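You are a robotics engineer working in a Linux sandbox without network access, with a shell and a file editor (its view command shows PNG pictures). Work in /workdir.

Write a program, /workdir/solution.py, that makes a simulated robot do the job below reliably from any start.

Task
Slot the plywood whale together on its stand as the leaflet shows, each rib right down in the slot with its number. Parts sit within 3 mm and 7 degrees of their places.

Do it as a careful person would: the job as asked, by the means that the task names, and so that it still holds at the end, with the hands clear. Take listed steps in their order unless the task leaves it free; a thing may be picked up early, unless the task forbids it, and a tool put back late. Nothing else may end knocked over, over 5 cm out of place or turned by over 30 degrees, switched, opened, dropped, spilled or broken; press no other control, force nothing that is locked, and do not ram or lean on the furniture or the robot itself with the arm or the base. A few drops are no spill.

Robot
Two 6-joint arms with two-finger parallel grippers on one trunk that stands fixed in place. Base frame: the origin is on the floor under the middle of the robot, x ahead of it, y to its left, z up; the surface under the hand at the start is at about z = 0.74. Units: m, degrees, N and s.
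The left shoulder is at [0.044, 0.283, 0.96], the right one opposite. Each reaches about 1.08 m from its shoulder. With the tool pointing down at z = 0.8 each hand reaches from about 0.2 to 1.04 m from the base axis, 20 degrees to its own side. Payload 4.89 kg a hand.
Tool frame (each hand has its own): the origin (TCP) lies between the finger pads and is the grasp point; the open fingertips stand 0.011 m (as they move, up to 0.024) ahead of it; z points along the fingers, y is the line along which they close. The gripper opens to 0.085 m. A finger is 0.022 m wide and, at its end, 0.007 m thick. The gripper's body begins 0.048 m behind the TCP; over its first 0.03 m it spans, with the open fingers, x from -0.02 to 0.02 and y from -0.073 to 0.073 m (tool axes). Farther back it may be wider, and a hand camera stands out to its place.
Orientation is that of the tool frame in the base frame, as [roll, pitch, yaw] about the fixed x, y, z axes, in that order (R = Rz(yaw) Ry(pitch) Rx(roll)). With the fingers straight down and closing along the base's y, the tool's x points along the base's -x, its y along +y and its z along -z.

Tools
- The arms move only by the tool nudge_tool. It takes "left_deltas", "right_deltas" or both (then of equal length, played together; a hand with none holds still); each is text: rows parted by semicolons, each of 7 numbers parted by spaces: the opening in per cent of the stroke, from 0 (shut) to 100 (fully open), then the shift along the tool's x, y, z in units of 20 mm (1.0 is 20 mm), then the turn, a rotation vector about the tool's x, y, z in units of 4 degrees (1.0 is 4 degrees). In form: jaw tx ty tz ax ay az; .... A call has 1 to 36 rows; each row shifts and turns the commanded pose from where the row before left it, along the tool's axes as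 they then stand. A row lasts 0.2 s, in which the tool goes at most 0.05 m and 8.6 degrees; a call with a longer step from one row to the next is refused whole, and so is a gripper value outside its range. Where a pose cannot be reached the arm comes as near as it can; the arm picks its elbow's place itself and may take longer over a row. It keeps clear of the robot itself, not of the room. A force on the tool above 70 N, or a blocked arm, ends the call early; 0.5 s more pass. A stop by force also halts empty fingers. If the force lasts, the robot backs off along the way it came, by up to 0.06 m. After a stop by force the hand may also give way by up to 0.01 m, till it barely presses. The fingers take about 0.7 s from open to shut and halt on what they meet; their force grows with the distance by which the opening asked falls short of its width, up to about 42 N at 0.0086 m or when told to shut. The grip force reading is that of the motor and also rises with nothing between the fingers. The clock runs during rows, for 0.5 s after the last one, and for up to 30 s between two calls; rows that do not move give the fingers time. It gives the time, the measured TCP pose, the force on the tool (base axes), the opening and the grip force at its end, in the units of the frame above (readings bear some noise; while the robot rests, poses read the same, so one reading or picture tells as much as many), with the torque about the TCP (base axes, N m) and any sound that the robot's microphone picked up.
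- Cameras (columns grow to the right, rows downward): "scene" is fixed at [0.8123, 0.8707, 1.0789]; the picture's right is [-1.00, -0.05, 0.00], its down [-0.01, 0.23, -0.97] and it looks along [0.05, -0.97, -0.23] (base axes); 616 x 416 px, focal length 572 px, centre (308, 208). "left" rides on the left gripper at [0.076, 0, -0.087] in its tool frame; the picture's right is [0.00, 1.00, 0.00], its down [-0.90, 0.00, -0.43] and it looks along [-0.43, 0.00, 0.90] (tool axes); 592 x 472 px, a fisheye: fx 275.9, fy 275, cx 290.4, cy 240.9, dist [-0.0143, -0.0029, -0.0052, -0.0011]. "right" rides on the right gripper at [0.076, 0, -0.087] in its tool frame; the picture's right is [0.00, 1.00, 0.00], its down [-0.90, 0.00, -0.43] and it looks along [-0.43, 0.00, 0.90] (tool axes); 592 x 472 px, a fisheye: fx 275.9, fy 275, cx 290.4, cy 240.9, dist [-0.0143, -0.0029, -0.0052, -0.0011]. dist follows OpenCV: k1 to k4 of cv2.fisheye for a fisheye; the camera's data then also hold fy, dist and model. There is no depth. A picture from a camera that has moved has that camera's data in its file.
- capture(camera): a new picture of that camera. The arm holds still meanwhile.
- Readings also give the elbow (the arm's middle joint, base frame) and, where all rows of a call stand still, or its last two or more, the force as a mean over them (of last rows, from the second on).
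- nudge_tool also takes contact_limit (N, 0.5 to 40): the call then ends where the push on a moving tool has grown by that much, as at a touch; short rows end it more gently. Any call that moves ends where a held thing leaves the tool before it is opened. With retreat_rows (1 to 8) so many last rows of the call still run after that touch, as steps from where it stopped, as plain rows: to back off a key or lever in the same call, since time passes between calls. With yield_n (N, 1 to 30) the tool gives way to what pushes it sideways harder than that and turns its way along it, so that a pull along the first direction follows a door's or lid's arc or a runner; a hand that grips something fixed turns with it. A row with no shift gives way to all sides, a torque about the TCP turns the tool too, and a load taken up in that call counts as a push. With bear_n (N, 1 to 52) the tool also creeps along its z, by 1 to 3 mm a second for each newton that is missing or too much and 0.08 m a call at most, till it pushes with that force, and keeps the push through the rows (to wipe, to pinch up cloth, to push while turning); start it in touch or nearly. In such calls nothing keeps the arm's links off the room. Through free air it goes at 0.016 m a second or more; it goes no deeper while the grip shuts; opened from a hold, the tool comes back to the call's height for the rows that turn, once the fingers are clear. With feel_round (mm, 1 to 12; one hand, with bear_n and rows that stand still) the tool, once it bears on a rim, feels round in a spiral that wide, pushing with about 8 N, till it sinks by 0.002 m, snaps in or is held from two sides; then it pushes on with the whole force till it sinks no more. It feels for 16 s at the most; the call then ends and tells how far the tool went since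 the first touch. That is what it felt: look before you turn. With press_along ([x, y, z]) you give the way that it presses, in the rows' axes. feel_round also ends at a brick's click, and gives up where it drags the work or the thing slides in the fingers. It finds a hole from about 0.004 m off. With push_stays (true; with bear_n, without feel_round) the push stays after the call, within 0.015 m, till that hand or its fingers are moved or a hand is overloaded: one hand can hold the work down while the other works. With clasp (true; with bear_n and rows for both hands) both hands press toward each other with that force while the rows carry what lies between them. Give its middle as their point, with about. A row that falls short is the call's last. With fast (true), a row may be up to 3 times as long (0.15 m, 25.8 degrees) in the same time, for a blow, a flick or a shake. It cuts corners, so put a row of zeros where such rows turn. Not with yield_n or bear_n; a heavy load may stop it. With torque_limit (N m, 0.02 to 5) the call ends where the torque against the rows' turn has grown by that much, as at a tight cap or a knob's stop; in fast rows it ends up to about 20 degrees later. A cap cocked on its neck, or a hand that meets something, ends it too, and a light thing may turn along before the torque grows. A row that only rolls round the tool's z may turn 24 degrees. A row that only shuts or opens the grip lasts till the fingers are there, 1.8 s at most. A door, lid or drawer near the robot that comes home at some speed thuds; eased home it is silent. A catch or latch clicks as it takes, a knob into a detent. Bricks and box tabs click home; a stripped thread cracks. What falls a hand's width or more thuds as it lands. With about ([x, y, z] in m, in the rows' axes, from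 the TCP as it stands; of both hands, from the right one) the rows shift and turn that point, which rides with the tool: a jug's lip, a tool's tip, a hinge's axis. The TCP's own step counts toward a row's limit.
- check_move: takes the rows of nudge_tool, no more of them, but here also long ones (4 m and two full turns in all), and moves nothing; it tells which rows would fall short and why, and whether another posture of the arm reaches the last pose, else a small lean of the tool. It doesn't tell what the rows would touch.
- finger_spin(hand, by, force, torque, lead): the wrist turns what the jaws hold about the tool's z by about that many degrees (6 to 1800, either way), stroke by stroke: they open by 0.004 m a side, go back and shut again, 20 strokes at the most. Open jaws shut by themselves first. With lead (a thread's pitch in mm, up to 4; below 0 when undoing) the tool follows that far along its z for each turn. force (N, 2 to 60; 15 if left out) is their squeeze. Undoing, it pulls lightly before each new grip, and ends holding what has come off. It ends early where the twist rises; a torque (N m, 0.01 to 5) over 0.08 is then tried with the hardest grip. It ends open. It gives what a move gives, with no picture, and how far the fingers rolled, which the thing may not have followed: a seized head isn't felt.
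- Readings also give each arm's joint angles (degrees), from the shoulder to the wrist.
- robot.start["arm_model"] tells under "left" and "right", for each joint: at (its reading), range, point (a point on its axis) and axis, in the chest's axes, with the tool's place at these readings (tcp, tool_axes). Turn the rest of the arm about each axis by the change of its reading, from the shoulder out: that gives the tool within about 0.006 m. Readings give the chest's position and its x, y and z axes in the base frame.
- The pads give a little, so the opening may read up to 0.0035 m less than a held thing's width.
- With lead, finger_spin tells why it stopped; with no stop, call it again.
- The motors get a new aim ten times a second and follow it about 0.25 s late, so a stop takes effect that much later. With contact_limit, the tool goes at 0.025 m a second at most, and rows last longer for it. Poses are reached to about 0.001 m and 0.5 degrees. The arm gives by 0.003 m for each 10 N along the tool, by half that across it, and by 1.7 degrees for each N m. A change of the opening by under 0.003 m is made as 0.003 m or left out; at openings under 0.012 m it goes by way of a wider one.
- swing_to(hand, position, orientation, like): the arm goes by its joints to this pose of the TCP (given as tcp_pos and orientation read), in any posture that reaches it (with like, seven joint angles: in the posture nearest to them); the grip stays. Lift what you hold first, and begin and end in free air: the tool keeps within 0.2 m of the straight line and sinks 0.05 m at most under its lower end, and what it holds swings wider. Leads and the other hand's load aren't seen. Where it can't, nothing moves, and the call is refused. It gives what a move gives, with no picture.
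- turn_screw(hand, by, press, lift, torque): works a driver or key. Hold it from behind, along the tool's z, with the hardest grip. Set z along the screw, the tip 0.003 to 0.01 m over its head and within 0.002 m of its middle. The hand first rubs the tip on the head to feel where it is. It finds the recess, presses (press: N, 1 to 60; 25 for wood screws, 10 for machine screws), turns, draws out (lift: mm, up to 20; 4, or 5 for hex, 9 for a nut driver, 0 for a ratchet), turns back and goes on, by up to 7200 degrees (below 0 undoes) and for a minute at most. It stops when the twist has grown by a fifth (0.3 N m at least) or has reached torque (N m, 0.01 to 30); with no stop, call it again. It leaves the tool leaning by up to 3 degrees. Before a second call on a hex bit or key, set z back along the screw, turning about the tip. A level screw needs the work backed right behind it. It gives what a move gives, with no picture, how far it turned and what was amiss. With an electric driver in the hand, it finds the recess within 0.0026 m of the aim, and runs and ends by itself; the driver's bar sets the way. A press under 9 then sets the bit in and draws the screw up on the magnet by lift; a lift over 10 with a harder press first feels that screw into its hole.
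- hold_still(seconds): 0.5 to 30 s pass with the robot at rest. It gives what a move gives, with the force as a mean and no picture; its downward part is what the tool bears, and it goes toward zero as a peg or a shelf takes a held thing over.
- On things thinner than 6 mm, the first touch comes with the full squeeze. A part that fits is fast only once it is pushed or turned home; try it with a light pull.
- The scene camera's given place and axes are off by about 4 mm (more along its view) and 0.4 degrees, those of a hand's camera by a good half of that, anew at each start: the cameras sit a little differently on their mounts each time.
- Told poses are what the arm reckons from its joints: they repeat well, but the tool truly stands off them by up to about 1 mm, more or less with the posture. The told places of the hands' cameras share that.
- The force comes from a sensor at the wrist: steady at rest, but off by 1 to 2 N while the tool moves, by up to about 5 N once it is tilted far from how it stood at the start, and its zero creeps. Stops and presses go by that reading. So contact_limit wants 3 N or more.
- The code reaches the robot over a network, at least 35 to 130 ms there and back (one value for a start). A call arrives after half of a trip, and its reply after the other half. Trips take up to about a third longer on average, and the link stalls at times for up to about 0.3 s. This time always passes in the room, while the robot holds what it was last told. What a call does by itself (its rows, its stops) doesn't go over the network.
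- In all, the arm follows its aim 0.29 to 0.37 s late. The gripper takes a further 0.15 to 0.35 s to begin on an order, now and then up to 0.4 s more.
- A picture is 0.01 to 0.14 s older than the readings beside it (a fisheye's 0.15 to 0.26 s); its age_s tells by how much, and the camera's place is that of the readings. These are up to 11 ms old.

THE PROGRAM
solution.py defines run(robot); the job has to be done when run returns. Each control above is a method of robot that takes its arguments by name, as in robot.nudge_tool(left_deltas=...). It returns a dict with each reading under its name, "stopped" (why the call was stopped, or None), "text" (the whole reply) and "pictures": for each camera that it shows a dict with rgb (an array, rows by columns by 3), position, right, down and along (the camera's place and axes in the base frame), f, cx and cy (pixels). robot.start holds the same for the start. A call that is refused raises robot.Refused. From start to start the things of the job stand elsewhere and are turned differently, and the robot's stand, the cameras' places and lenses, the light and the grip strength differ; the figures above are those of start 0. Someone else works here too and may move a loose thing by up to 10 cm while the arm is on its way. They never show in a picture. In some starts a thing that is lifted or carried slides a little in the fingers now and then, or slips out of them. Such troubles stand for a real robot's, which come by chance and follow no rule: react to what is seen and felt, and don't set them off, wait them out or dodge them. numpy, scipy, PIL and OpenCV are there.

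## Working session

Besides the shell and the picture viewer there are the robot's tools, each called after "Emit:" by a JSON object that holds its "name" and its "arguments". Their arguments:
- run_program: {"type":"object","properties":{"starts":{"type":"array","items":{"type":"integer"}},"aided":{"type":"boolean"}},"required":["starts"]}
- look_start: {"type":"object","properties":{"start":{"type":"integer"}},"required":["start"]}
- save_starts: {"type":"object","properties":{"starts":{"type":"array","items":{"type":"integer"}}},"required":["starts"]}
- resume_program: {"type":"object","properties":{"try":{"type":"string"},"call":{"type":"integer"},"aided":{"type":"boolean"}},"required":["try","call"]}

Start 0 reads:
clock: 0.0
left_tcp_pos: [0.651, 0.2162, 1.0233]
left_orientation: [-180.0, 0.0, 180.0]
left_wrist_force: [0.0, 0.0, 0.0]
left_moment: [0.0, 0.0, 0.0]
left_width: 0.0853
left_grip_force: 0.1
left_joint angles: [6.6, 18.0, 0.0, 86.6, 104.6, 90.0, 6.6]
left_elbow: [0.1899, 0.398, 1.364]
right_tcp_pos: [0.5935, -0.4151, 1.0648]
right_orientation: [-180.0, 0.1, 179.9]
right_wrist_force: [0.0, 0.0, 0.0]
right_moment: [0.0, 0.0, 0.0]
right_width: 0.0853
right_grip_force: 0.0
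right_joint angles: [-14.0, 4.3, 0.0, 97.0, 101.4, 90.0, -14.0]
right_elbow: [0.0931, -0.4211, 1.384]
chest position: [-0.0, -0.0, 0.9598]
chest axes: [[1.0, 0.0, 0.0], [0.0, 1.0, 0.0], [0.0, 0.0, 1.0]]
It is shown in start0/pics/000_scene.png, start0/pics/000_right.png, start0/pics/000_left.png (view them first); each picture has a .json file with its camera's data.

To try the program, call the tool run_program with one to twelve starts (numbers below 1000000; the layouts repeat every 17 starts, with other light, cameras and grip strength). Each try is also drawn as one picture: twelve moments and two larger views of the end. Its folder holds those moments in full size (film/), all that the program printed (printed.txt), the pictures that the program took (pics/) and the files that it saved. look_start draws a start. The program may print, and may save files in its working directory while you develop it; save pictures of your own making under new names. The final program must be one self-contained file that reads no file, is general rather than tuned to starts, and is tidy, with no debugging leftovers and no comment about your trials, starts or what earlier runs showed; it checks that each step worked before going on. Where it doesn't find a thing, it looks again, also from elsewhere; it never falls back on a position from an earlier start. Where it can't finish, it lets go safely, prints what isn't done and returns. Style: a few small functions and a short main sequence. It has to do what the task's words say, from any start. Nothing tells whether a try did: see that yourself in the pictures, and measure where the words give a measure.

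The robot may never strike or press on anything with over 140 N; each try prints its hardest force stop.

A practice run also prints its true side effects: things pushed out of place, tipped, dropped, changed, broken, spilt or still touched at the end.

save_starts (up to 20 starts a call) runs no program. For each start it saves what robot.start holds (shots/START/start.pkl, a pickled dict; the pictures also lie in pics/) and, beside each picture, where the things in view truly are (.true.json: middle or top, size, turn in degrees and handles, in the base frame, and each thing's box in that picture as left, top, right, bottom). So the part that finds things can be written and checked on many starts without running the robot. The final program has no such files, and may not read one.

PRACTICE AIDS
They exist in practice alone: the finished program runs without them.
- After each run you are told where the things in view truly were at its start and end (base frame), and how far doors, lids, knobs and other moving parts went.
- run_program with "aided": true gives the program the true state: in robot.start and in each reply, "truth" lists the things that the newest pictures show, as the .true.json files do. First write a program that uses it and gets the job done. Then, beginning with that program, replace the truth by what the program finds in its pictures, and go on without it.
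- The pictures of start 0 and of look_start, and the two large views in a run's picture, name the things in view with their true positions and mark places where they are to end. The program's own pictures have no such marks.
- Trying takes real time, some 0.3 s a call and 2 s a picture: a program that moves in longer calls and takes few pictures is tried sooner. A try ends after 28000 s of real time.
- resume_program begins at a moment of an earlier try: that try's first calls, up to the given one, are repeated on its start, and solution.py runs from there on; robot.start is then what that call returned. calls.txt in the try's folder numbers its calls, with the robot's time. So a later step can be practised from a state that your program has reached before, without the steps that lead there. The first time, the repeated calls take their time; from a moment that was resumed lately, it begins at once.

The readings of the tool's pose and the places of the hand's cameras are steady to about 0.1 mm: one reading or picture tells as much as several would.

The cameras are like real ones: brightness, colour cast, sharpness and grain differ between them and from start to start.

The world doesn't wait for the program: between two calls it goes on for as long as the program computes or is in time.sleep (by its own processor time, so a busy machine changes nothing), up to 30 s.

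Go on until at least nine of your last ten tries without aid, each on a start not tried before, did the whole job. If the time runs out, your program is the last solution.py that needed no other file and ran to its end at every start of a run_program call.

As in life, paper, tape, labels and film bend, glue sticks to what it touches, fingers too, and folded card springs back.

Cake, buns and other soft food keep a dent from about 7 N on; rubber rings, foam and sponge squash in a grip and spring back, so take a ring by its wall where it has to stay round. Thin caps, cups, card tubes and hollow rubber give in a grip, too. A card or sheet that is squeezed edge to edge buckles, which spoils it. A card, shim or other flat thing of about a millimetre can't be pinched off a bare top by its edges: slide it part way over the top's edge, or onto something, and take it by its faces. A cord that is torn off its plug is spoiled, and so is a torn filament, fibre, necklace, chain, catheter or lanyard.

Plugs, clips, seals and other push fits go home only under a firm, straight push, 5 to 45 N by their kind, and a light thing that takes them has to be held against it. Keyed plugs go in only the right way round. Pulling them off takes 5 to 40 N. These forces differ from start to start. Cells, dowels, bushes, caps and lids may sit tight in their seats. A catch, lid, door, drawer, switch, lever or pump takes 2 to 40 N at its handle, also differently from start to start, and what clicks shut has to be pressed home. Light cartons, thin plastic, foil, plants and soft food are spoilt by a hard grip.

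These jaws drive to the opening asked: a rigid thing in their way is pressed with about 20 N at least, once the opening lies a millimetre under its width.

```bash
cd /workdir; ls -laR . | head -50; for f in start0/pics/*.json; do echo $f; cat $f; echo; done; nproc; free -g; python3 -V
```

```text
.:
total 16
drwxr-xr-x  4 agent agent 4096 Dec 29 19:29 .
drwxr-xr-x 22 root  root  4096 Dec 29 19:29 ..
drwxr-xr-x  2 agent agent 4096 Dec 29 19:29 pics
drwxr-xr-x  3 agent agent 4096 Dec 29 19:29 start0

./pics:
total 8
drwxr-xr-x 2 agent agent 4096 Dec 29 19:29 .
drwxr-xr-x 4 agent agent 4096 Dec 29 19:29 ..

./start0:
total 12
drwxr-xr-x 3 agent agent 4096 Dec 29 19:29 .
drwxr-xr-x 4 agent agent 4096 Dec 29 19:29 ..
drwxr-xr-x 2 agent agent 4096 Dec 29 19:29 pics

./start0/pics:
total 1144
drwxr-xr-x 2 agent agent   4096 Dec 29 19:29 .
drwxr-xr-x 3 agent agent   4096 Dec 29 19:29 ..
-rw-r--r-- 1 agent agent    273 Jan  1  1970 000_left.json
-rw-r--r-- 1 agent agent 325841 Jan  1  1970 000_left.png
-rw-r--r-- 1 agent agent    277 Jan  1  1970 000_right.json
-rw-r--r-- 1 agent agent 416036 Jan  1  1970 000_right.png
-rw-r--r-- 1 agent agent    198 Jan  1  1970 000_scene.json
-rw-r--r-- 1 agent agent 403206 Jan  1  1970 000_scene.png
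start0/pics/000_left.json
{"position": [0.5756, 0.2168, 1.111], "right": [0.0007, 1.0, -0.0004], "down": [0.902, -0.0004, 0.4317], "along": [0.4317, -0.0006, -0.902], "f": 275.9, "cx": 290.4, "cy": 240.9, "fy": 275.0, "dist": [-0.0143, -0.0029, -0.0052, -0.0011], "model": "fisheye", "age_s": 0.194}
start0/pics/000_right.json
{"position": [0.5177, -0.4141, 1.1515], "right": [0.0017, 1.0, -0.0005], "down": [0.9017, -0.0013, 0.4324], "along": [0.4324, -0.0012, -0.9017], "f": 275.9, "cx": 290.4, "cy": 240.9, "fy": 275.0, "dist": [-0.0143, -0.0029, -0.0052, -0.0011], "model": "fisheye", "age_s": 0.173}
start0/pics/000_scene.json
{"position": [0.8123, 0.8707, 1.0789], "right": [-0.9988, -0.0497, 0.0], "down": [-0.0115, 0.231, -0.9729], "along": [0.0483, -0.9717, -0.2313], "f": 571.5, "cx": 308.0, "cy": 208.0, "age_s": 0.034}
2
               total        used        free      shared  buff/cache   available
Mem:               3           0           3           0           0           3
Swap:              0           0           0
Python 3.13.15
```

View /workdir/start0/pics/000_scene.png

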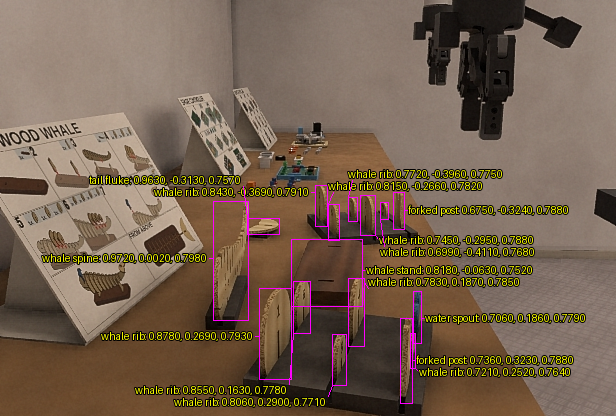

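View /workdir/start0/pics/000_left.png

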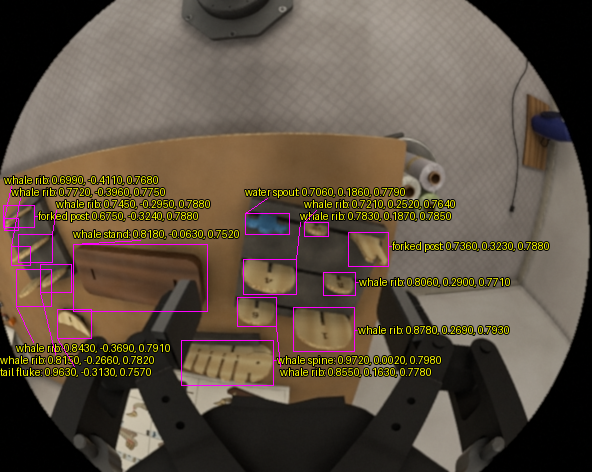

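View /workdir/start0/pics/000_right.png

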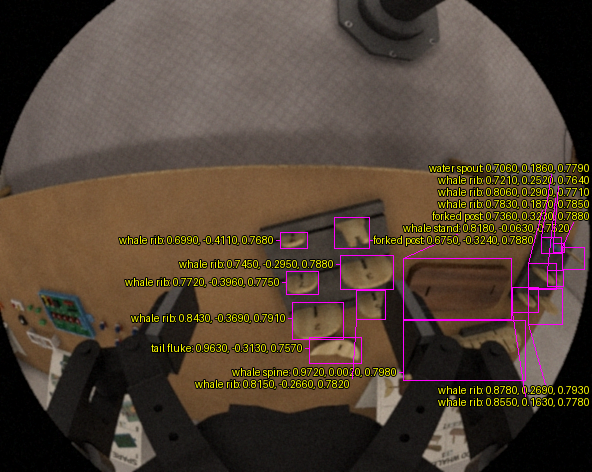

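Emit:
{"name": "save_starts", "arguments": {"starts": [0,1,2,3,4,5,6,7,8,9,10,11,12,13,14,15,16]}}

```text
shots/0: start.pkl, pics/000_scene.true.json, pics/000_right.true.json, pics/000_left.true.json
shots/1: start.pkl, pics/000_scene.true.json, pics/000_right.true.json, pics/000_left.true.json
shots/2: start.pkl, pics/000_scene.true.json, pics/000_right.true.json, pics/000_left.true.json
shots/3: start.pkl, pics/000_scene.true.json, pics/000_right.true.json, pics/000_left.true.json
shots/4: start.pkl, pics/000_scene.true.json, pics/000_right.true.json, pics/000_left.true.json
shots/5: start.pkl, pics/000_scene.true.json, pics/000_right.true.json, pics/000_left.true.json
shots/6: start.pkl, pics/000_scene.true.json, pics/000_right.true.json, pics/000_left.true.json
shots/7: start.pkl, pics/000_scene.true.json, pics/000_right.true.json, pics/000_left.true.json
shots/8: start.pkl, pics/000_scene.true.json, pics/000_right.true.json, pics/000_left.true.json
shots/9: start.pkl, pics/000_scene.true.json, pics/000_right.true.json, pics/000_left.true.json
shots/10: start.pkl, pics/000_scene.true.json, pics/000_right.true.json, pics/000_left.true.json
shots/11: start.pkl, pics/000_scene.true.json, pics/000_right.true.json, pics/000_left.true.json
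shots/12: start.pkl, pics/000_scene.true.json, pics/000_right.true.json, pics/000_left.true.json
shots/13: start.pkl, pics/000_scene.true.json, pics/000_right.true.json, pics/000_left.true.json
shots/14: start.pkl, pics/000_scene.true.json, pics/000_right.true.json, pics/000_left.true.json
shots/15: start.pkl, pics/000_scene.true.json, pics/000_right.true.json, pics/000_left.true.json
shots/16: start.pkl, pics/000_scene.true.json, pics/000_right.true.json, pics/000_left.true.json
```

```bash
cd /workdir; ls shots/0 shots/0/pics; cat shots/0/pics/000_scene.true.json; echo; python3 -c "
import pickle
s=pickle.load(open('shots/0/start.pkl','rb'))
for k,v in s.items():
    if k!='pictures': print(k,v)
    else:
        for c,p in v.items(): print(c,{a:(b if a!='rgb' else b.shape) for a,b in p.items()})
"; pip list 2>/dev/null
```

```text
shots/0:
pics
start.pkl

shots/0/pics:
000_left.json
000_left.png
000_left.true.json
000_right.json
000_right.png
000_right.true.json
000_scene.json
000_scene.png
000_scene.true.json
{"time_s": 0.0, "things": [{"name": "whale stand", "centre": [0.818, -0.063, 0.752], "size": [0.27, 0.104, 0.024], "yaw": -94.0, "tilt": 0, "foot_top_z": [0.74, 0.764], "box": [291, 239, 362, 306]}, {"name": "forked post", "centre": [0.736, 0.323, 0.788], "size": [0.006, 0.046, 0.085], "yaw": -12.0, "tilt": 0, "foot_top_z": [0.746, 0.831], "box": [400, 318, 412, 403]}, {"name": "forked post", "centre": [0.675, -0.324, 0.788], "size": [0.006, 0.046, 0.085], "yaw": 15.0, "tilt": 0, "foot_top_z": [0.746, 0.831], "box": [393, 192, 404, 229]}, {"name": "whale spine", "centre": [0.972, 0.002, 0.798], "size": [0.37, 0.006, 0.11], "yaw": -87.0, "tilt": 3, "foot_top_z": [0.733, 0.864], "box": [213, 201, 248, 320]}, {"name": "whale rib", "centre": [0.878, 0.269, 0.793],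 "size": [0.006, 0.096, 0.094], "yaw": -12.0, "tilt": 0, "foot_top_z": [0.746, 0.84], "box": [259, 288, 291, 379]}, {"name": "whale rib", "centre": [0.843, -0.369, 0.791], "size": [0.006, 0.089, 0.09], "yaw": 15.0, "tilt": 0, "foot_top_z": [0.746, 0.836], "box": [315, 185, 327, 226]}, {"name": "whale rib", "centre": [0.745, -0.295, 0.788], "size": [0.006, 0.081, 0.085], "yaw": 15.0, "tilt": 0, "foot_top_z": [0.746, 0.831], "box": [360, 195, 375, 235]}, {"name": "whale rib", "centre": [0.783, 0.187, 0.785], "size": [0.006, 0.074, 0.078], "yaw": -12.0, "tilt": 0, "foot_top_z": [0.746, 0.824], "box": [348, 278, 364, 346]}, {"name": "whale rib", "centre": [0.815, -0.266, 0.782], "size": [0.006, 0.067, 0.071], "yaw": 15.0, "tilt": 0, "foot_top_z": [0.746, 0.817], "box": [328, 204, 339, 240]}, {"name": "whale rib", "centre": [0.855, 0.163, 0.778], "size": [0.006, 0.06, 0.064], "yaw": -12.0, "tilt": 0, "foot_top_z": [0.746, 0.81], "box": [293, 281, 310, 333]}, {"name": "whale rib", "centre": [0.772, -0.396, 0.775], "size": [0.006, 0.053, 0.058], "yaw": 15.0, "tilt": 0, "foot_top_z": [0.746, 0.804], "box": [348, 197, 357, 221]}, {"name": "whale rib", "centre": [0.806, 0.29, 0.771], "size": [0.006, 0.046, 0.051], "yaw": -12.0, "tilt": 0, "foot_top_z": [0.746, 0.797], "box": [332, 334, 346, 385]}, {"name": "whale rib", "centre": [0.699, -0.411, 0.768], "size": [0.006, 0.039, 0.044], "yaw": 15.0, "tilt": 0, "foot_top_z": [0.746, 0.79], "box": [380, 202, 388, 219]}, {"name": "whale rib", "centre": [0.721, 0.252, 0.764], "size": [0.006, 0.032, 0.037], "yaw": -12.0, "tilt": 0, "foot_top_z": [0.746, 0.783], "box": [410, 333, 415, 368]}, {"name": "water spout", "centre": [0.706, 0.186, 0.779], "size": [0.006, 0.056, 0.066], "yaw": -12.0, "tilt": 0, "foot_top_z": [0.746, 0.812], "box": [413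, 291, 421, 343]}, {"name": "tail fluke", "centre": [0.963, -0.313, 0.757], "size": [0.058, 0.112, 0.006], "yaw": -13.0, "tilt": 0, "foot_top_z": [0.754, 0.76], "box": [247, 218, 279, 234]}]}
stopped None
text clock: 0.0
left_tcp_pos: [0.651, 0.2162, 1.0233]
left_orientation: [-180.0, 0.0, 180.0]
left_wrist_force: [0.0, 0.0, 0.0]
left_moment: [0.0, 0.0, 0.0]
left_width: 0.0853
left_grip_force: 0.1
left_joint angles: [6.6, 18.0, 0.0, 86.6, 104.6, 90.0, 6.6]
left_elbow: [0.1899, 0.398, 1.364]
right_tcp_pos: [0.5935, -0.4151, 1.0648]
right_orientation: [-180.0, 0.1, 179.9]
right_wrist_force: [0.0, 0.0, 0.0]
right_moment: [0.0, 0.0, 0.0]
right_width: 0.0853
right_grip_force: 0.0
right_joint angles: [-14.0, 4.3, 0.0, 97.0, 101.4, 90.0, -14.0]
right_elbow: [0.0931, -0.4211, 1.384]
chest position: [-0.0, -0.0, 0.9598]
chest axes: [[1.0, 0.0, 0.0], [0.0, 1.0, 0.0], [0.0, 0.0, 1.0]]
clock 0.0
left_tcp_pos [0.651, 0.2162, 1.0233]
left_orientation [-180.0, 0.0, 180.0]
left_wrist_force [0.0, 0.0, 0.0]
left_moment [0.0, 0.0, 0.0]
left_width 0.0853
left_grip_force 0.1
left_joint angles [6.6, 18.0, 0.0, 86.6, 104.6, 90.0, 6.6]
left_elbow [0.1899, 0.398, 1.364]
right_tcp_pos [0.5935, -0.4151, 1.0648]
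right_orientation [-180.0, 0.1, 179.9]
right_wrist_force [0.0, 0.0, 0.0]
right_moment [0.0, 0.0, 0.0]
right_width 0.0853
right_grip_force 0.0
right_joint angles [-14.0, 4.3, 0.0, 97.0, 101.4, 90.0, -14.0]
right_elbow [0.0931, -0.4211, 1.384]
chest position [-0.0, -0.0, 0.9598]
chest axes [[1.0, 0.0, 0.0], [0.0, 1.0, 0.0], [0.0, 0.0, 1.0]]
scene {'position': array([0.8123, 0.8707, 1.0789]), 'right': array([-0.9988, -0.0497,  0.    ]), 'down': array([-0.0115,  0.231 , -0.9729]), 'along': array([ 0.0483, -0.9717, -0.2313]), 'f': 571.5, 'cx': 308.0, 'cy': 208.0, 'age_s': 0.034, 'rgb': (416, 616, 3)}
right {'position': array([ 0.5177, -0.4141,  1.1515]), 'right': array([ 1.7e-03,  1.0e+00, -5.0e-04]), 'down': array([ 0.9017, -0.0013,  0.4324]), 'along': array([ 0.4324, -0.0012, -0.9017]), 'f': 275.9, 'cx': 290.4, 'cy': 240.9, 'fy': 275.0, 'dist': array([-0.0143, -0.0029, -0.0052, -0.0011]), 'model': 'fisheye', 'age_s': 0.173, 'rgb': (472, 592, 3)}
left {'position': array([0.5756, 0.2168, 1.111 ]), 'right': array([ 7.e-04,  1.e+00, -4.e-04]), 'down': array([ 9.020e-01, -4.000e-04,  4.317e-01]), 'along': array([ 4.317e-01, -6.000e-04, -9.020e-01]), 'f': 275.9, 'cx': 290.4, 'cy': 240.9, 'fy': 275.0, 'dist': array([-0.0143, -0.0029, -0.0052, -0.0011]), 'model': 'fisheye', 'age_s': 0.194, 'rgb': (472, 592, 3)}
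arm_model {'left': {'at': [6.65, 17.98, 0.0, 86.64, 104.65, 89.98, 6.65], 'range': [[-170.0, 170.0], [-95.0, 112.0], [0.0, 0.0], [2.0, 164.0], [-66.0, 273.0], [-170.0, 170.0], [-175.0, 175.0]], 'point': [[0.06, 0.42, 0.0], [0.044, 0.2829, 0.0], [0.044, 0.2829, 0.0], [0.1895, 0.3979, 0.4042], [0.5663, 0.354, 0.3053], [0.5516, 0.2278, 0.3053], [0.6509, 0.2162, 0.2053]], 'axis': [[0.0, 0.0, -1.0], [0.1157, 0.9933, 0.0], [0.0, 0.0, 0.0], [0.1157, 0.9933, 0.0], [-0.1157, -0.9933, 0.0], [0.9933, -0.1157, 0.0004], [-0.0004, 0.0004, 1.0]], 'slides': [False, False, False, False, False, False, False], 'tcp': [0.651, 0.2161, 0.0633], 'tool_axes': [[-1.0, 0.0, -0.0004], [0.0, 1.0, -0.0004], [0.0004, -0.0004, -1.0]]}, 'right': {'at': [-14.02, 4.31, 0.0, 97.04, 101.43, 90.02, -13.97], 'range': [[-170.0, 170.0], [-95.0, 112.0], [0.0, 0.0], [2.0, 164.0], [-66.0, 273.0], [-170.0, 170.0], [-175.0, 175.0]], 'point': [[0.06, -0.42, 0.0], [0.0934, -0.2861, 0.0], [0.0934, -0.2861, 0.0], [0.0927, -0.421, 0.4238], [0.4656, -0.5141, 0.3466], [0.4963, -0.3908, 0.3466], [0.5935, -0.4151, 0.2468]], 'axis': [[0.0, 0.0, 1.0], [0.2423, 0.9702, 0.0], [0.0, 0.0, 0.0], [0.2423, 0.9702, 0.0], [-0.2423, -0.9702, 0.0], [-0.9702, 0.2423, -0.0014], [0.0013, -0.0006, -1.0]], 'slides': [False, False, False, False, False, False, False], 'tcp': [0.5937, -0.4152, 0.1047], 'tool_axes': [[-1.0, 0.001, -0.0013], [0.001, 1.0, -0.0006], [0.0013, -0.0006, -1.0]]}}
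```

```bash
cd /workdir; python3 -c "
import json,glob
for i in range(17):
    T={}
    for c in ['scene','left','right']:
        for t in json.load(open(f'shots/{i}/pics/000_{c}.true.json'))['things']:
            T[(t['name'],tuple(t['centre']))]=t
    print('---',i, json.load(open(f'shots/{i}/pics/000_scene.json'))['position'])
    for t in T.values(): print(t['name'],t['centre'],t['size'],t['yaw'],t['tilt'],t['foot_top_z'], {k:v for k,v in t.items() if k not in ('name','centre','size','yaw','tilt','foot_top_z','box')} or '')
" | head -130; python3 -c "
import numpy,scipy,cv2,PIL; print(numpy.__version__,scipy.__version__,cv2.__version__,PIL.__version__)
import matplotlib"
```

```text
--- 0 [0.8123, 0.8707, 1.0789]
whale stand [0.818, -0.063, 0.752] [0.27, 0.104, 0.024] -94.0 0 [0.74, 0.764] 
forked post [0.736, 0.323, 0.788] [0.006, 0.046, 0.085] -12.0 0 [0.746, 0.831] 
forked post [0.675, -0.324, 0.788] [0.006, 0.046, 0.085] 15.0 0 [0.746, 0.831] 
whale spine [0.972, 0.002, 0.798] [0.37, 0.006, 0.11] -87.0 3 [0.733, 0.864] 
whale rib [0.878, 0.269, 0.793] [0.006, 0.096, 0.094] -12.0 0 [0.746, 0.84] 
whale rib [0.843, -0.369, 0.791] [0.006, 0.089, 0.09] 15.0 0 [0.746, 0.836] 
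whale rib [0.745, -0.295, 0.788] [0.006, 0.081, 0.085] 15.0 0 [0.746, 0.831] 
whale rib [0.783, 0.187, 0.785] [0.006, 0.074, 0.078] -12.0 0 [0.746, 0.824] 
whale rib [0.815, -0.266, 0.782] [0.006, 0.067, 0.071] 15.0 0 [0.746, 0.817] 
whale rib [0.855, 0.163, 0.778] [0.006, 0.06, 0.064] -12.0 0 [0.746, 0.81] 
whale rib [0.772, -0.396, 0.775] [0.006, 0.053, 0.058] 15.0 0 [0.746, 0.804] 
whale rib [0.806, 0.29, 0.771] [0.006, 0.046, 0.051] -12.0 0 [0.746, 0.797] 
whale rib [0.699, -0.411, 0.768] [0.006, 0.039, 0.044] 15.0 0 [0.746, 0.79] 
whale rib [0.721, 0.252, 0.764] [0.006, 0.032, 0.037] -12.0 0 [0.746, 0.783] 
water spout [0.706, 0.186, 0.779] [0.006, 0.056, 0.066] -12.0 0 [0.746, 0.812] 
tail fluke [0.963, -0.313, 0.757] [0.058, 0.112, 0.006] -13.0 0 [0.754, 0.76] 
--- 1 [0.6436, -0.9919, 1.3237]
whale stand [0.807, -0.068, 0.752] [0.27, 0.104, 0.024] -84.0 0 [0.74, 0.764] 
forked post [0.683, 0.309, 0.788] [0.006, 0.046, 0.085] -3.0 0 [0.746, 0.831] 
forked post [0.682, -0.389, 0.788] [0.006, 0.046, 0.085] 10.0 0 [0.746, 0.831] 
whale spine [0.909, -0.015, 0.798] [0.37, 0.006, 0.11] -90.0 3 [0.733, 0.864] 
whale rib [0.831, 0.278, 0.793] [0.006, 0.096, 0.094] -3.0 0 [0.746, 0.84] 
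whale rib [0.844, -0.451, 0.791] [0.006, 0.089, 0.09] 10.0 0 [0.746, 0.836] 
whale rib [0.754, -0.367, 0.788] [0.006, 0.081, 0.085] 10.0 0 [0.746, 0.831] 
whale rib [0.751, 0.182, 0.785] [0.006, 0.074, 0.078] -3.0 0 [0.746, 0.824] 
whale rib [0.826, -0.345, 0.782] [0.006, 0.067, 0.071] 10.0 0 [0.746, 0.817] 
whale rib [0.826, 0.17, 0.778] [0.006, 0.06, 0.064] -3.0 0 [0.746, 0.81] 
whale rib [0.771, -0.47, 0.775] [0.006, 0.053, 0.058] 10.0 0 [0.746, 0.804] 
whale rib [0.756, 0.287, 0.771] [0.006, 0.046, 0.051] -3.0 0 [0.746, 0.797] 
whale rib [0.697, -0.478, 0.768] [0.006, 0.039, 0.044] 10.0 0 [0.746, 0.79] 
whale rib [0.679, 0.236, 0.764] [0.006, 0.032, 0.037] -3.0 0 [0.746, 0.783] 
water spout [0.675, 0.169, 0.779] [0.006, 0.056, 0.066] -3.0 0 [0.746, 0.812] 
tail fluke [0.957, -0.387, 0.757] [0.058, 0.112, 0.006] 0.0 0 [0.754, 0.76] 
--- 2 [0.0486, 1.0607, 1.2307]
whale stand [0.828, -0.021, 0.752] [0.27, 0.104, 0.024] -79.0 0 [0.74, 0.764] 
forked post [0.788, 0.374, 0.788] [0.006, 0.046, 0.085] 0.0 0 [0.746, 0.831] 
forked post [0.724, -0.269, 0.788] [0.006, 0.046, 0.085] 5.0 0 [0.746, 0.831] 
whale spine [1.008, -0.035, 0.798] [0.37, 0.006, 0.11] -78.0 3 [0.733, 0.864] 
whale rib [0.938, 0.351, 0.793] [0.006, 0.096, 0.094] 0.0 0 [0.746, 0.84] 
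whale rib [0.881, -0.344, 0.791] [0.006, 0.089, 0.09] 5.0 0 [0.746, 0.836] 
whale rib [0.798, -0.253, 0.788] [0.006, 0.081, 0.085] 5.0 0 [0.746, 0.831] 
whale rib [0.863, 0.251, 0.785] [0.006, 0.074, 0.078] 0.0 0 [0.746, 0.824] 
whale rib [0.872, -0.236, 0.782] [0.006, 0.067, 0.071] 5.0 0 [0.746, 0.817] 
whale rib [0.938, 0.243, 0.778] [0.006, 0.06, 0.064] 0.0 0 [0.746, 0.81] 
whale rib [0.807, -0.357, 0.775] [0.006, 0.053, 0.058] 5.0 0 [0.746, 0.804] 
whale rib [0.863, 0.356, 0.771] [0.006, 0.046, 0.051] 0.0 0 [0.746, 0.797] 
whale rib [0.732, -0.358, 0.768] [0.006, 0.039, 0.044] 5.0 0 [0.746, 0.79] 
whale rib [0.788, 0.301, 0.764] [0.006, 0.032, 0.037] 0.0 0 [0.746, 0.783] 
water spout [0.788, 0.234, 0.779] [0.006, 0.056, 0.066] 0.0 0 [0.746, 0.812] 
tail fluke [1.052, -0.334, 0.757] [0.058, 0.112, 0.006] -30.0 0 [0.754, 0.76] 
--- 3 [-0.0319, 0.9316, 1.2663]
whale stand [0.763, 0.004, 0.752] [0.27, 0.104, 0.024] -68.0 0 [0.74, 0.764] 
forked post [0.73, 0.352, 0.788] [0.006, 0.046, 0.085] -2.0 0 [0.746, 0.831] 
forked post [0.713, -0.22, 0.788] [0.006, 0.046, 0.085] -13.0 0 [0.746, 0.831] 
whale spine [0.961, -0.048, 0.798] [0.37, 0.006, 0.11] -89.0 3 [0.733, 0.864] 
whale rib [0.879, 0.325, 0.793] [0.006, 0.096, 0.094] -2.0 0 [0.746, 0.84] 
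whale rib [0.841, -0.339, 0.791] [0.006, 0.089, 0.09] -13.0 0 [0.746, 0.836] 
whale rib [0.789, -0.227, 0.788] [0.006, 0.081, 0.085] -13.0 0 [0.746, 0.831] 
whale rib [0.801, 0.227, 0.785] [0.006, 0.074, 0.078] -2.0 0 [0.746, 0.824] 
whale rib [0.864, -0.234, 0.782] [0.006, 0.067, 0.071] -13.0 0 [0.746, 0.817] 
whale rib [0.875, 0.217, 0.778] [0.006, 0.06, 0.064] -2.0 0 [0.746, 0.81] 
whale rib [0.766, -0.329, 0.775] [0.006, 0.053, 0.058] -13.0 0 [0.746, 0.804] 
whale rib [0.804, 0.332, 0.771] [0.006, 0.046, 0.051] -2.0 0 [0.746, 0.797] 
whale rib [0.694, -0.308, 0.768] [0.006, 0.039, 0.044] -13.0 0 [0.746, 0.79] 
whale rib [0.727, 0.279, 0.764] [0.006, 0.032, 0.037] -2.0 0 [0.746, 0.783] 
water spout [0.725, 0.212, 0.779] [0.006, 0.056, 0.066] -2.0 0 [0.746, 0.812] 
tail fluke [0.946, -0.349, 0.757] [0.058, 0.112, 0.006] -2.0 0 [0.754, 0.76] 
--- 4 [0.7661, 0.774, 1.2179]
whale stand [0.85, -0.111, 0.752] [0.27, 0.104, 0.024] -107.0 0 [0.74, 0.764] 
forked post [0.697, 0.222, 0.788] [0.006, 0.046, 0.085] 19.0 0 [0.746, 0.831] 
forked post [0.725, -0.379, 0.788] [0.006, 0.046, 0.085] -16.0 0 [0.746, 0.831] 
whale spine [0.984, -0.109, 0.798] [0.37, 0.006, 0.11] -90.0 3 [0.733, 0.864] 
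whale rib [0.847, 0.248, 0.793] [0.006, 0.096, 0.094] 19.0 0 [0.746, 0.84] 
whale rib [0.846, -0.504, 0.791] [0.006, 0.089, 0.09] -16.0 0 [0.746, 0.836] 
whale rib [0.8, -0.39, 0.788] [0.006, 0.081, 0.085] -16.0 0 [0.746, 0.831] 
whale rib [0.808, 0.129, 0.785] [0.006, 0.074, 0.078] 19.0 0 [0.746, 0.824] 
whale rib [0.875, -0.4, 0.782] [0.006, 0.067, 0.071] -16.0 0 [0.746, 0.817] 
whale rib [0.882, 0.146, 0.778] [0.006, 0.06, 0.064] 19.0 0 [0.746, 0.81] 
whale rib [0.772, -0.491, 0.775] [0.006, 0.053, 0.058] -16.0 0 [0.746, 0.804] 
whale rib [0.774, 0.229, 0.771] [0.006, 0.046, 0.051] 19.0 0 [0.746, 0.797] 
whale rib [0.701, -0.466, 0.768] [0.006, 0.039, 0.044] -16.0 0 [0.746, 0.79] 
whale rib [0.721, 0.153, 0.764] [0.006, 0.032, 0.037] 19.0 0 [0.746, 0.783] 
water spout [0.742, 0.09, 0.779] [0.006, 0.056, 0.066] 19.0 0 [0.746, 0.812] 
tail fluke [1.069, -0.42, 0.757] [0.058, 0.112, 0.006] 14.0 0 [0.754, 0.76] 
--- 5 [0.6456, -1.2481, 1.4598]
whale stand [0.832, 0.028, 0.752] [0.27, 0.104, 0.024] -90.0 0 [0.74, 0.764] 
forked post [0.695, 0.374, 0.788] [0.006, 0.046, 0.085] -4.0 0 [0.746, 0.831] 
forked post [0.641, -0.294, 0.788] [0.006, 0.046, 0.085] -4.0 0 [0.746, 0.831] 
whale spine [0.953, 0.056, 0.798] [0.37, 0.006, 0.11] -87.0 3 [0.733, 0.864] 
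whale rib [0.842, 0.339, 0.793] [0.006, 0.096, 0.094] -4.0 0 [0.746, 0.84] 
whale rib [0.784, -0.393, 0.791] [0.006, 0.089, 0.09] -4.0 0 [0.746, 0.836] 
whale rib [0.717, -0.29, 0.788] [0.006, 0.081, 0.085] -4.0 0 [0.746, 0.831] 
whale rib [0.76, 0.245, 0.785] [0.006, 0.074, 0.078] -4.0 0 [0.746, 0.824] 
whale rib [0.792, -0.286, 0.782] [0.006, 0.067, 0.071] -4.0 0 [0.746, 0.817] 
whale rib [0.834, 0.231, 0.778] [0.006, 0.06, 0.064] -4.0 0 [0.746, 0.81] 
whale rib [0.709, -0.395, 0.775] [0.006, 0.053, 0.058] -4.0 0 [0.746, 0.804] 
whale rib [0.768, 0.35, 0.771] [0.006, 0.046, 0.051] -4.0 0 [0.746, 0.797] 
whale rib [0.635, -0.384, 0.768] [0.006, 0.039, 0.044] -4.0 0 [0.746, 0.79] 
whale rib [0.689, 0.301, 0.764] [0.006, 0.032, 0.037] -4.0 0 [0.746, 0.783] 
water spout [0.684, 0.234, 0.779] [0.006, 0.056, 0.066] -4.0 0 [0.746, 0.812] 
tail fluke [0.887, -0.349, 0.757] [0.058, 0.112, 0.006] 4.0 0 [0.754, 0.76] 
--- 6 [0.617, -0.9764, 1.1112]
whale stand [0.778, -0.079, 0.752] [0.27, 0.104, 0.024] -78.0 0 [0.74, 0.764] 
forked post [0.672, 0.261, 0.788] [0.006, 0.046, 0.085] 1.0 0 [0.746, 0.831] 
forked post [0.7, -0.33, 0.788] [0.006, 0.046, 0.085] -27.0 0 [0.746, 0.831] 
whale spine [0.95, -0.025, 0.798] [0.37, 0.006, 0.11] -84.0 3 [0.733, 0.864] 
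whale rib [0.822, 0.239, 0.793] [0.006, 0.096, 0.094] 1.0 0 [0.746, 0.84] 
whale rib [0.794, -0.476, 0.791] [0.006, 0.089, 0.09] -27.0 0 [0.746, 0.836] 
whale rib [0.771, -0.355, 0.788] [0.006, 0.081, 0.085] -27.0 0 [0.746, 0.831] 
whale rib [0.748, 0.138, 0.785] [0.006, 0.074, 0.078] 1.0 0 [0.746, 0.824] 
whale rib [0.842, -0.38, 0.782] [0.006, 0.067, 0.071] -27.0 0 [0.746, 0.817] 
whale rib [0.823, 0.131, 0.778] [0.006, 0.06, 0.064] 1.0 0 [0.746, 0.81] 
whale rib [0.724, -0.448, 0.775] [0.006, 0.053, 0.058] -27.0 0 [0.746, 0.804] 
whale rib [0.747, 0.244, 0.771] [0.006, 0.046, 0.051] 1.0 0 [0.746, 0.797] 
whale rib [0.659, -0.41, 0.768] [0.006, 0.039, 0.044] -27.0 0 [0.746, 0.79] 
whale rib [0.672, 0.188, 0.764] [0.006, 0.032, 0.037] 1.0 0 [0.746, 0.783] 
water spout [0.673, 0.121, 0.779] [0.006, 0.056, 0.066] 1.0 0 [0.746, 0.812] 
tail fluke [0.928, -0.36, 0.757] [0.058, 0.112, 0.006] -2.0 0 [0.754, 0.76] 
--- 7 [0.3431, 0.7566, 1.2409]
whale stand [0.743, -0.018, 0.752] [0.27, 0.104, 0.024] -70.0 0 [0.74, 0.764] 
forked post [0.724, 0.348, 0.788] [0.006, 0.046, 0.085] 5.0 0 [0.746, 0.831] 
forked post [0.69, -0.255, 0.788] [0.006, 0.046, 0.085] -13.0 0 [0.746, 0.831] 
whale spine [0.944, 0.077, 0.798] [0.37, 0.006, 0.11] -93.0 3 [0.733, 0.864] 
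whale rib [0.876, 0.338, 0.793] [0.006, 0.096, 0.094] 5.0 0 [0.746, 0.84] 
whale rib [0.817, -0.375, 0.791] [0.006, 0.089, 0.09] -13.0 0 [0.746, 0.836] 
whale rib [0.765, -0.263, 0.788] [0.006, 0.081, 0.085] -13.0 0 [0.746, 0.831] 
whale rib [0.81, 0.232, 0.785] [0.006, 0.074, 0.078] 5.0 0 [0.746, 0.824] 
whale rib [0.841, -0.27, 0.782] [0.006, 0.067, 0.071] -13.0 0 [0.746, 0.817] 
whale rib [0.886, 0.23, 0.778] [0.006, 0.06, 0.064] 5.0 0 [0.746, 0.81] 
2.3.5 1.16.1 4.12.0 12.3.0Exception ignored on flushing sys.stdout:
BrokenPipeError: [Errno 32] Broken pipe
Traceback (most recent call last):
  File "<string>", line 3, in <module>
    import matplotlib
ModuleNotFoundError: No module named 'matplotlib'
```

```bash
cd /workdir; mkdir -p v; python3 -c "
import cv2,numpy as np
ims=[cv2.imread(f'shots/{i}/pics/000_scene.png') for i in range(17)]
print([i.shape for i in ims])
cv2.imwrite('v/a.png',np.vstack([np.hstack(ims[r*3:r*3+3]) for r in range(3)]))
cv2.imwrite('v/b.png',cv2.resize(ims[0],None,fx=3,fy=3,interpolation=cv2.INTER_CUBIC))
"
```

```text
[(416, 616, 3), (416, 616, 3), (416, 616, 3), (416, 616, 3), (416, 616, 3), (416, 616, 3), (416, 616, 3), (416, 616, 3), (416, 616, 3), (416, 616, 3), (416, 616, 3), (416, 616, 3), (416, 616, 3), (416, 616, 3), (416, 616, 3), (416, 616, 3), (416, 616, 3)]
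```

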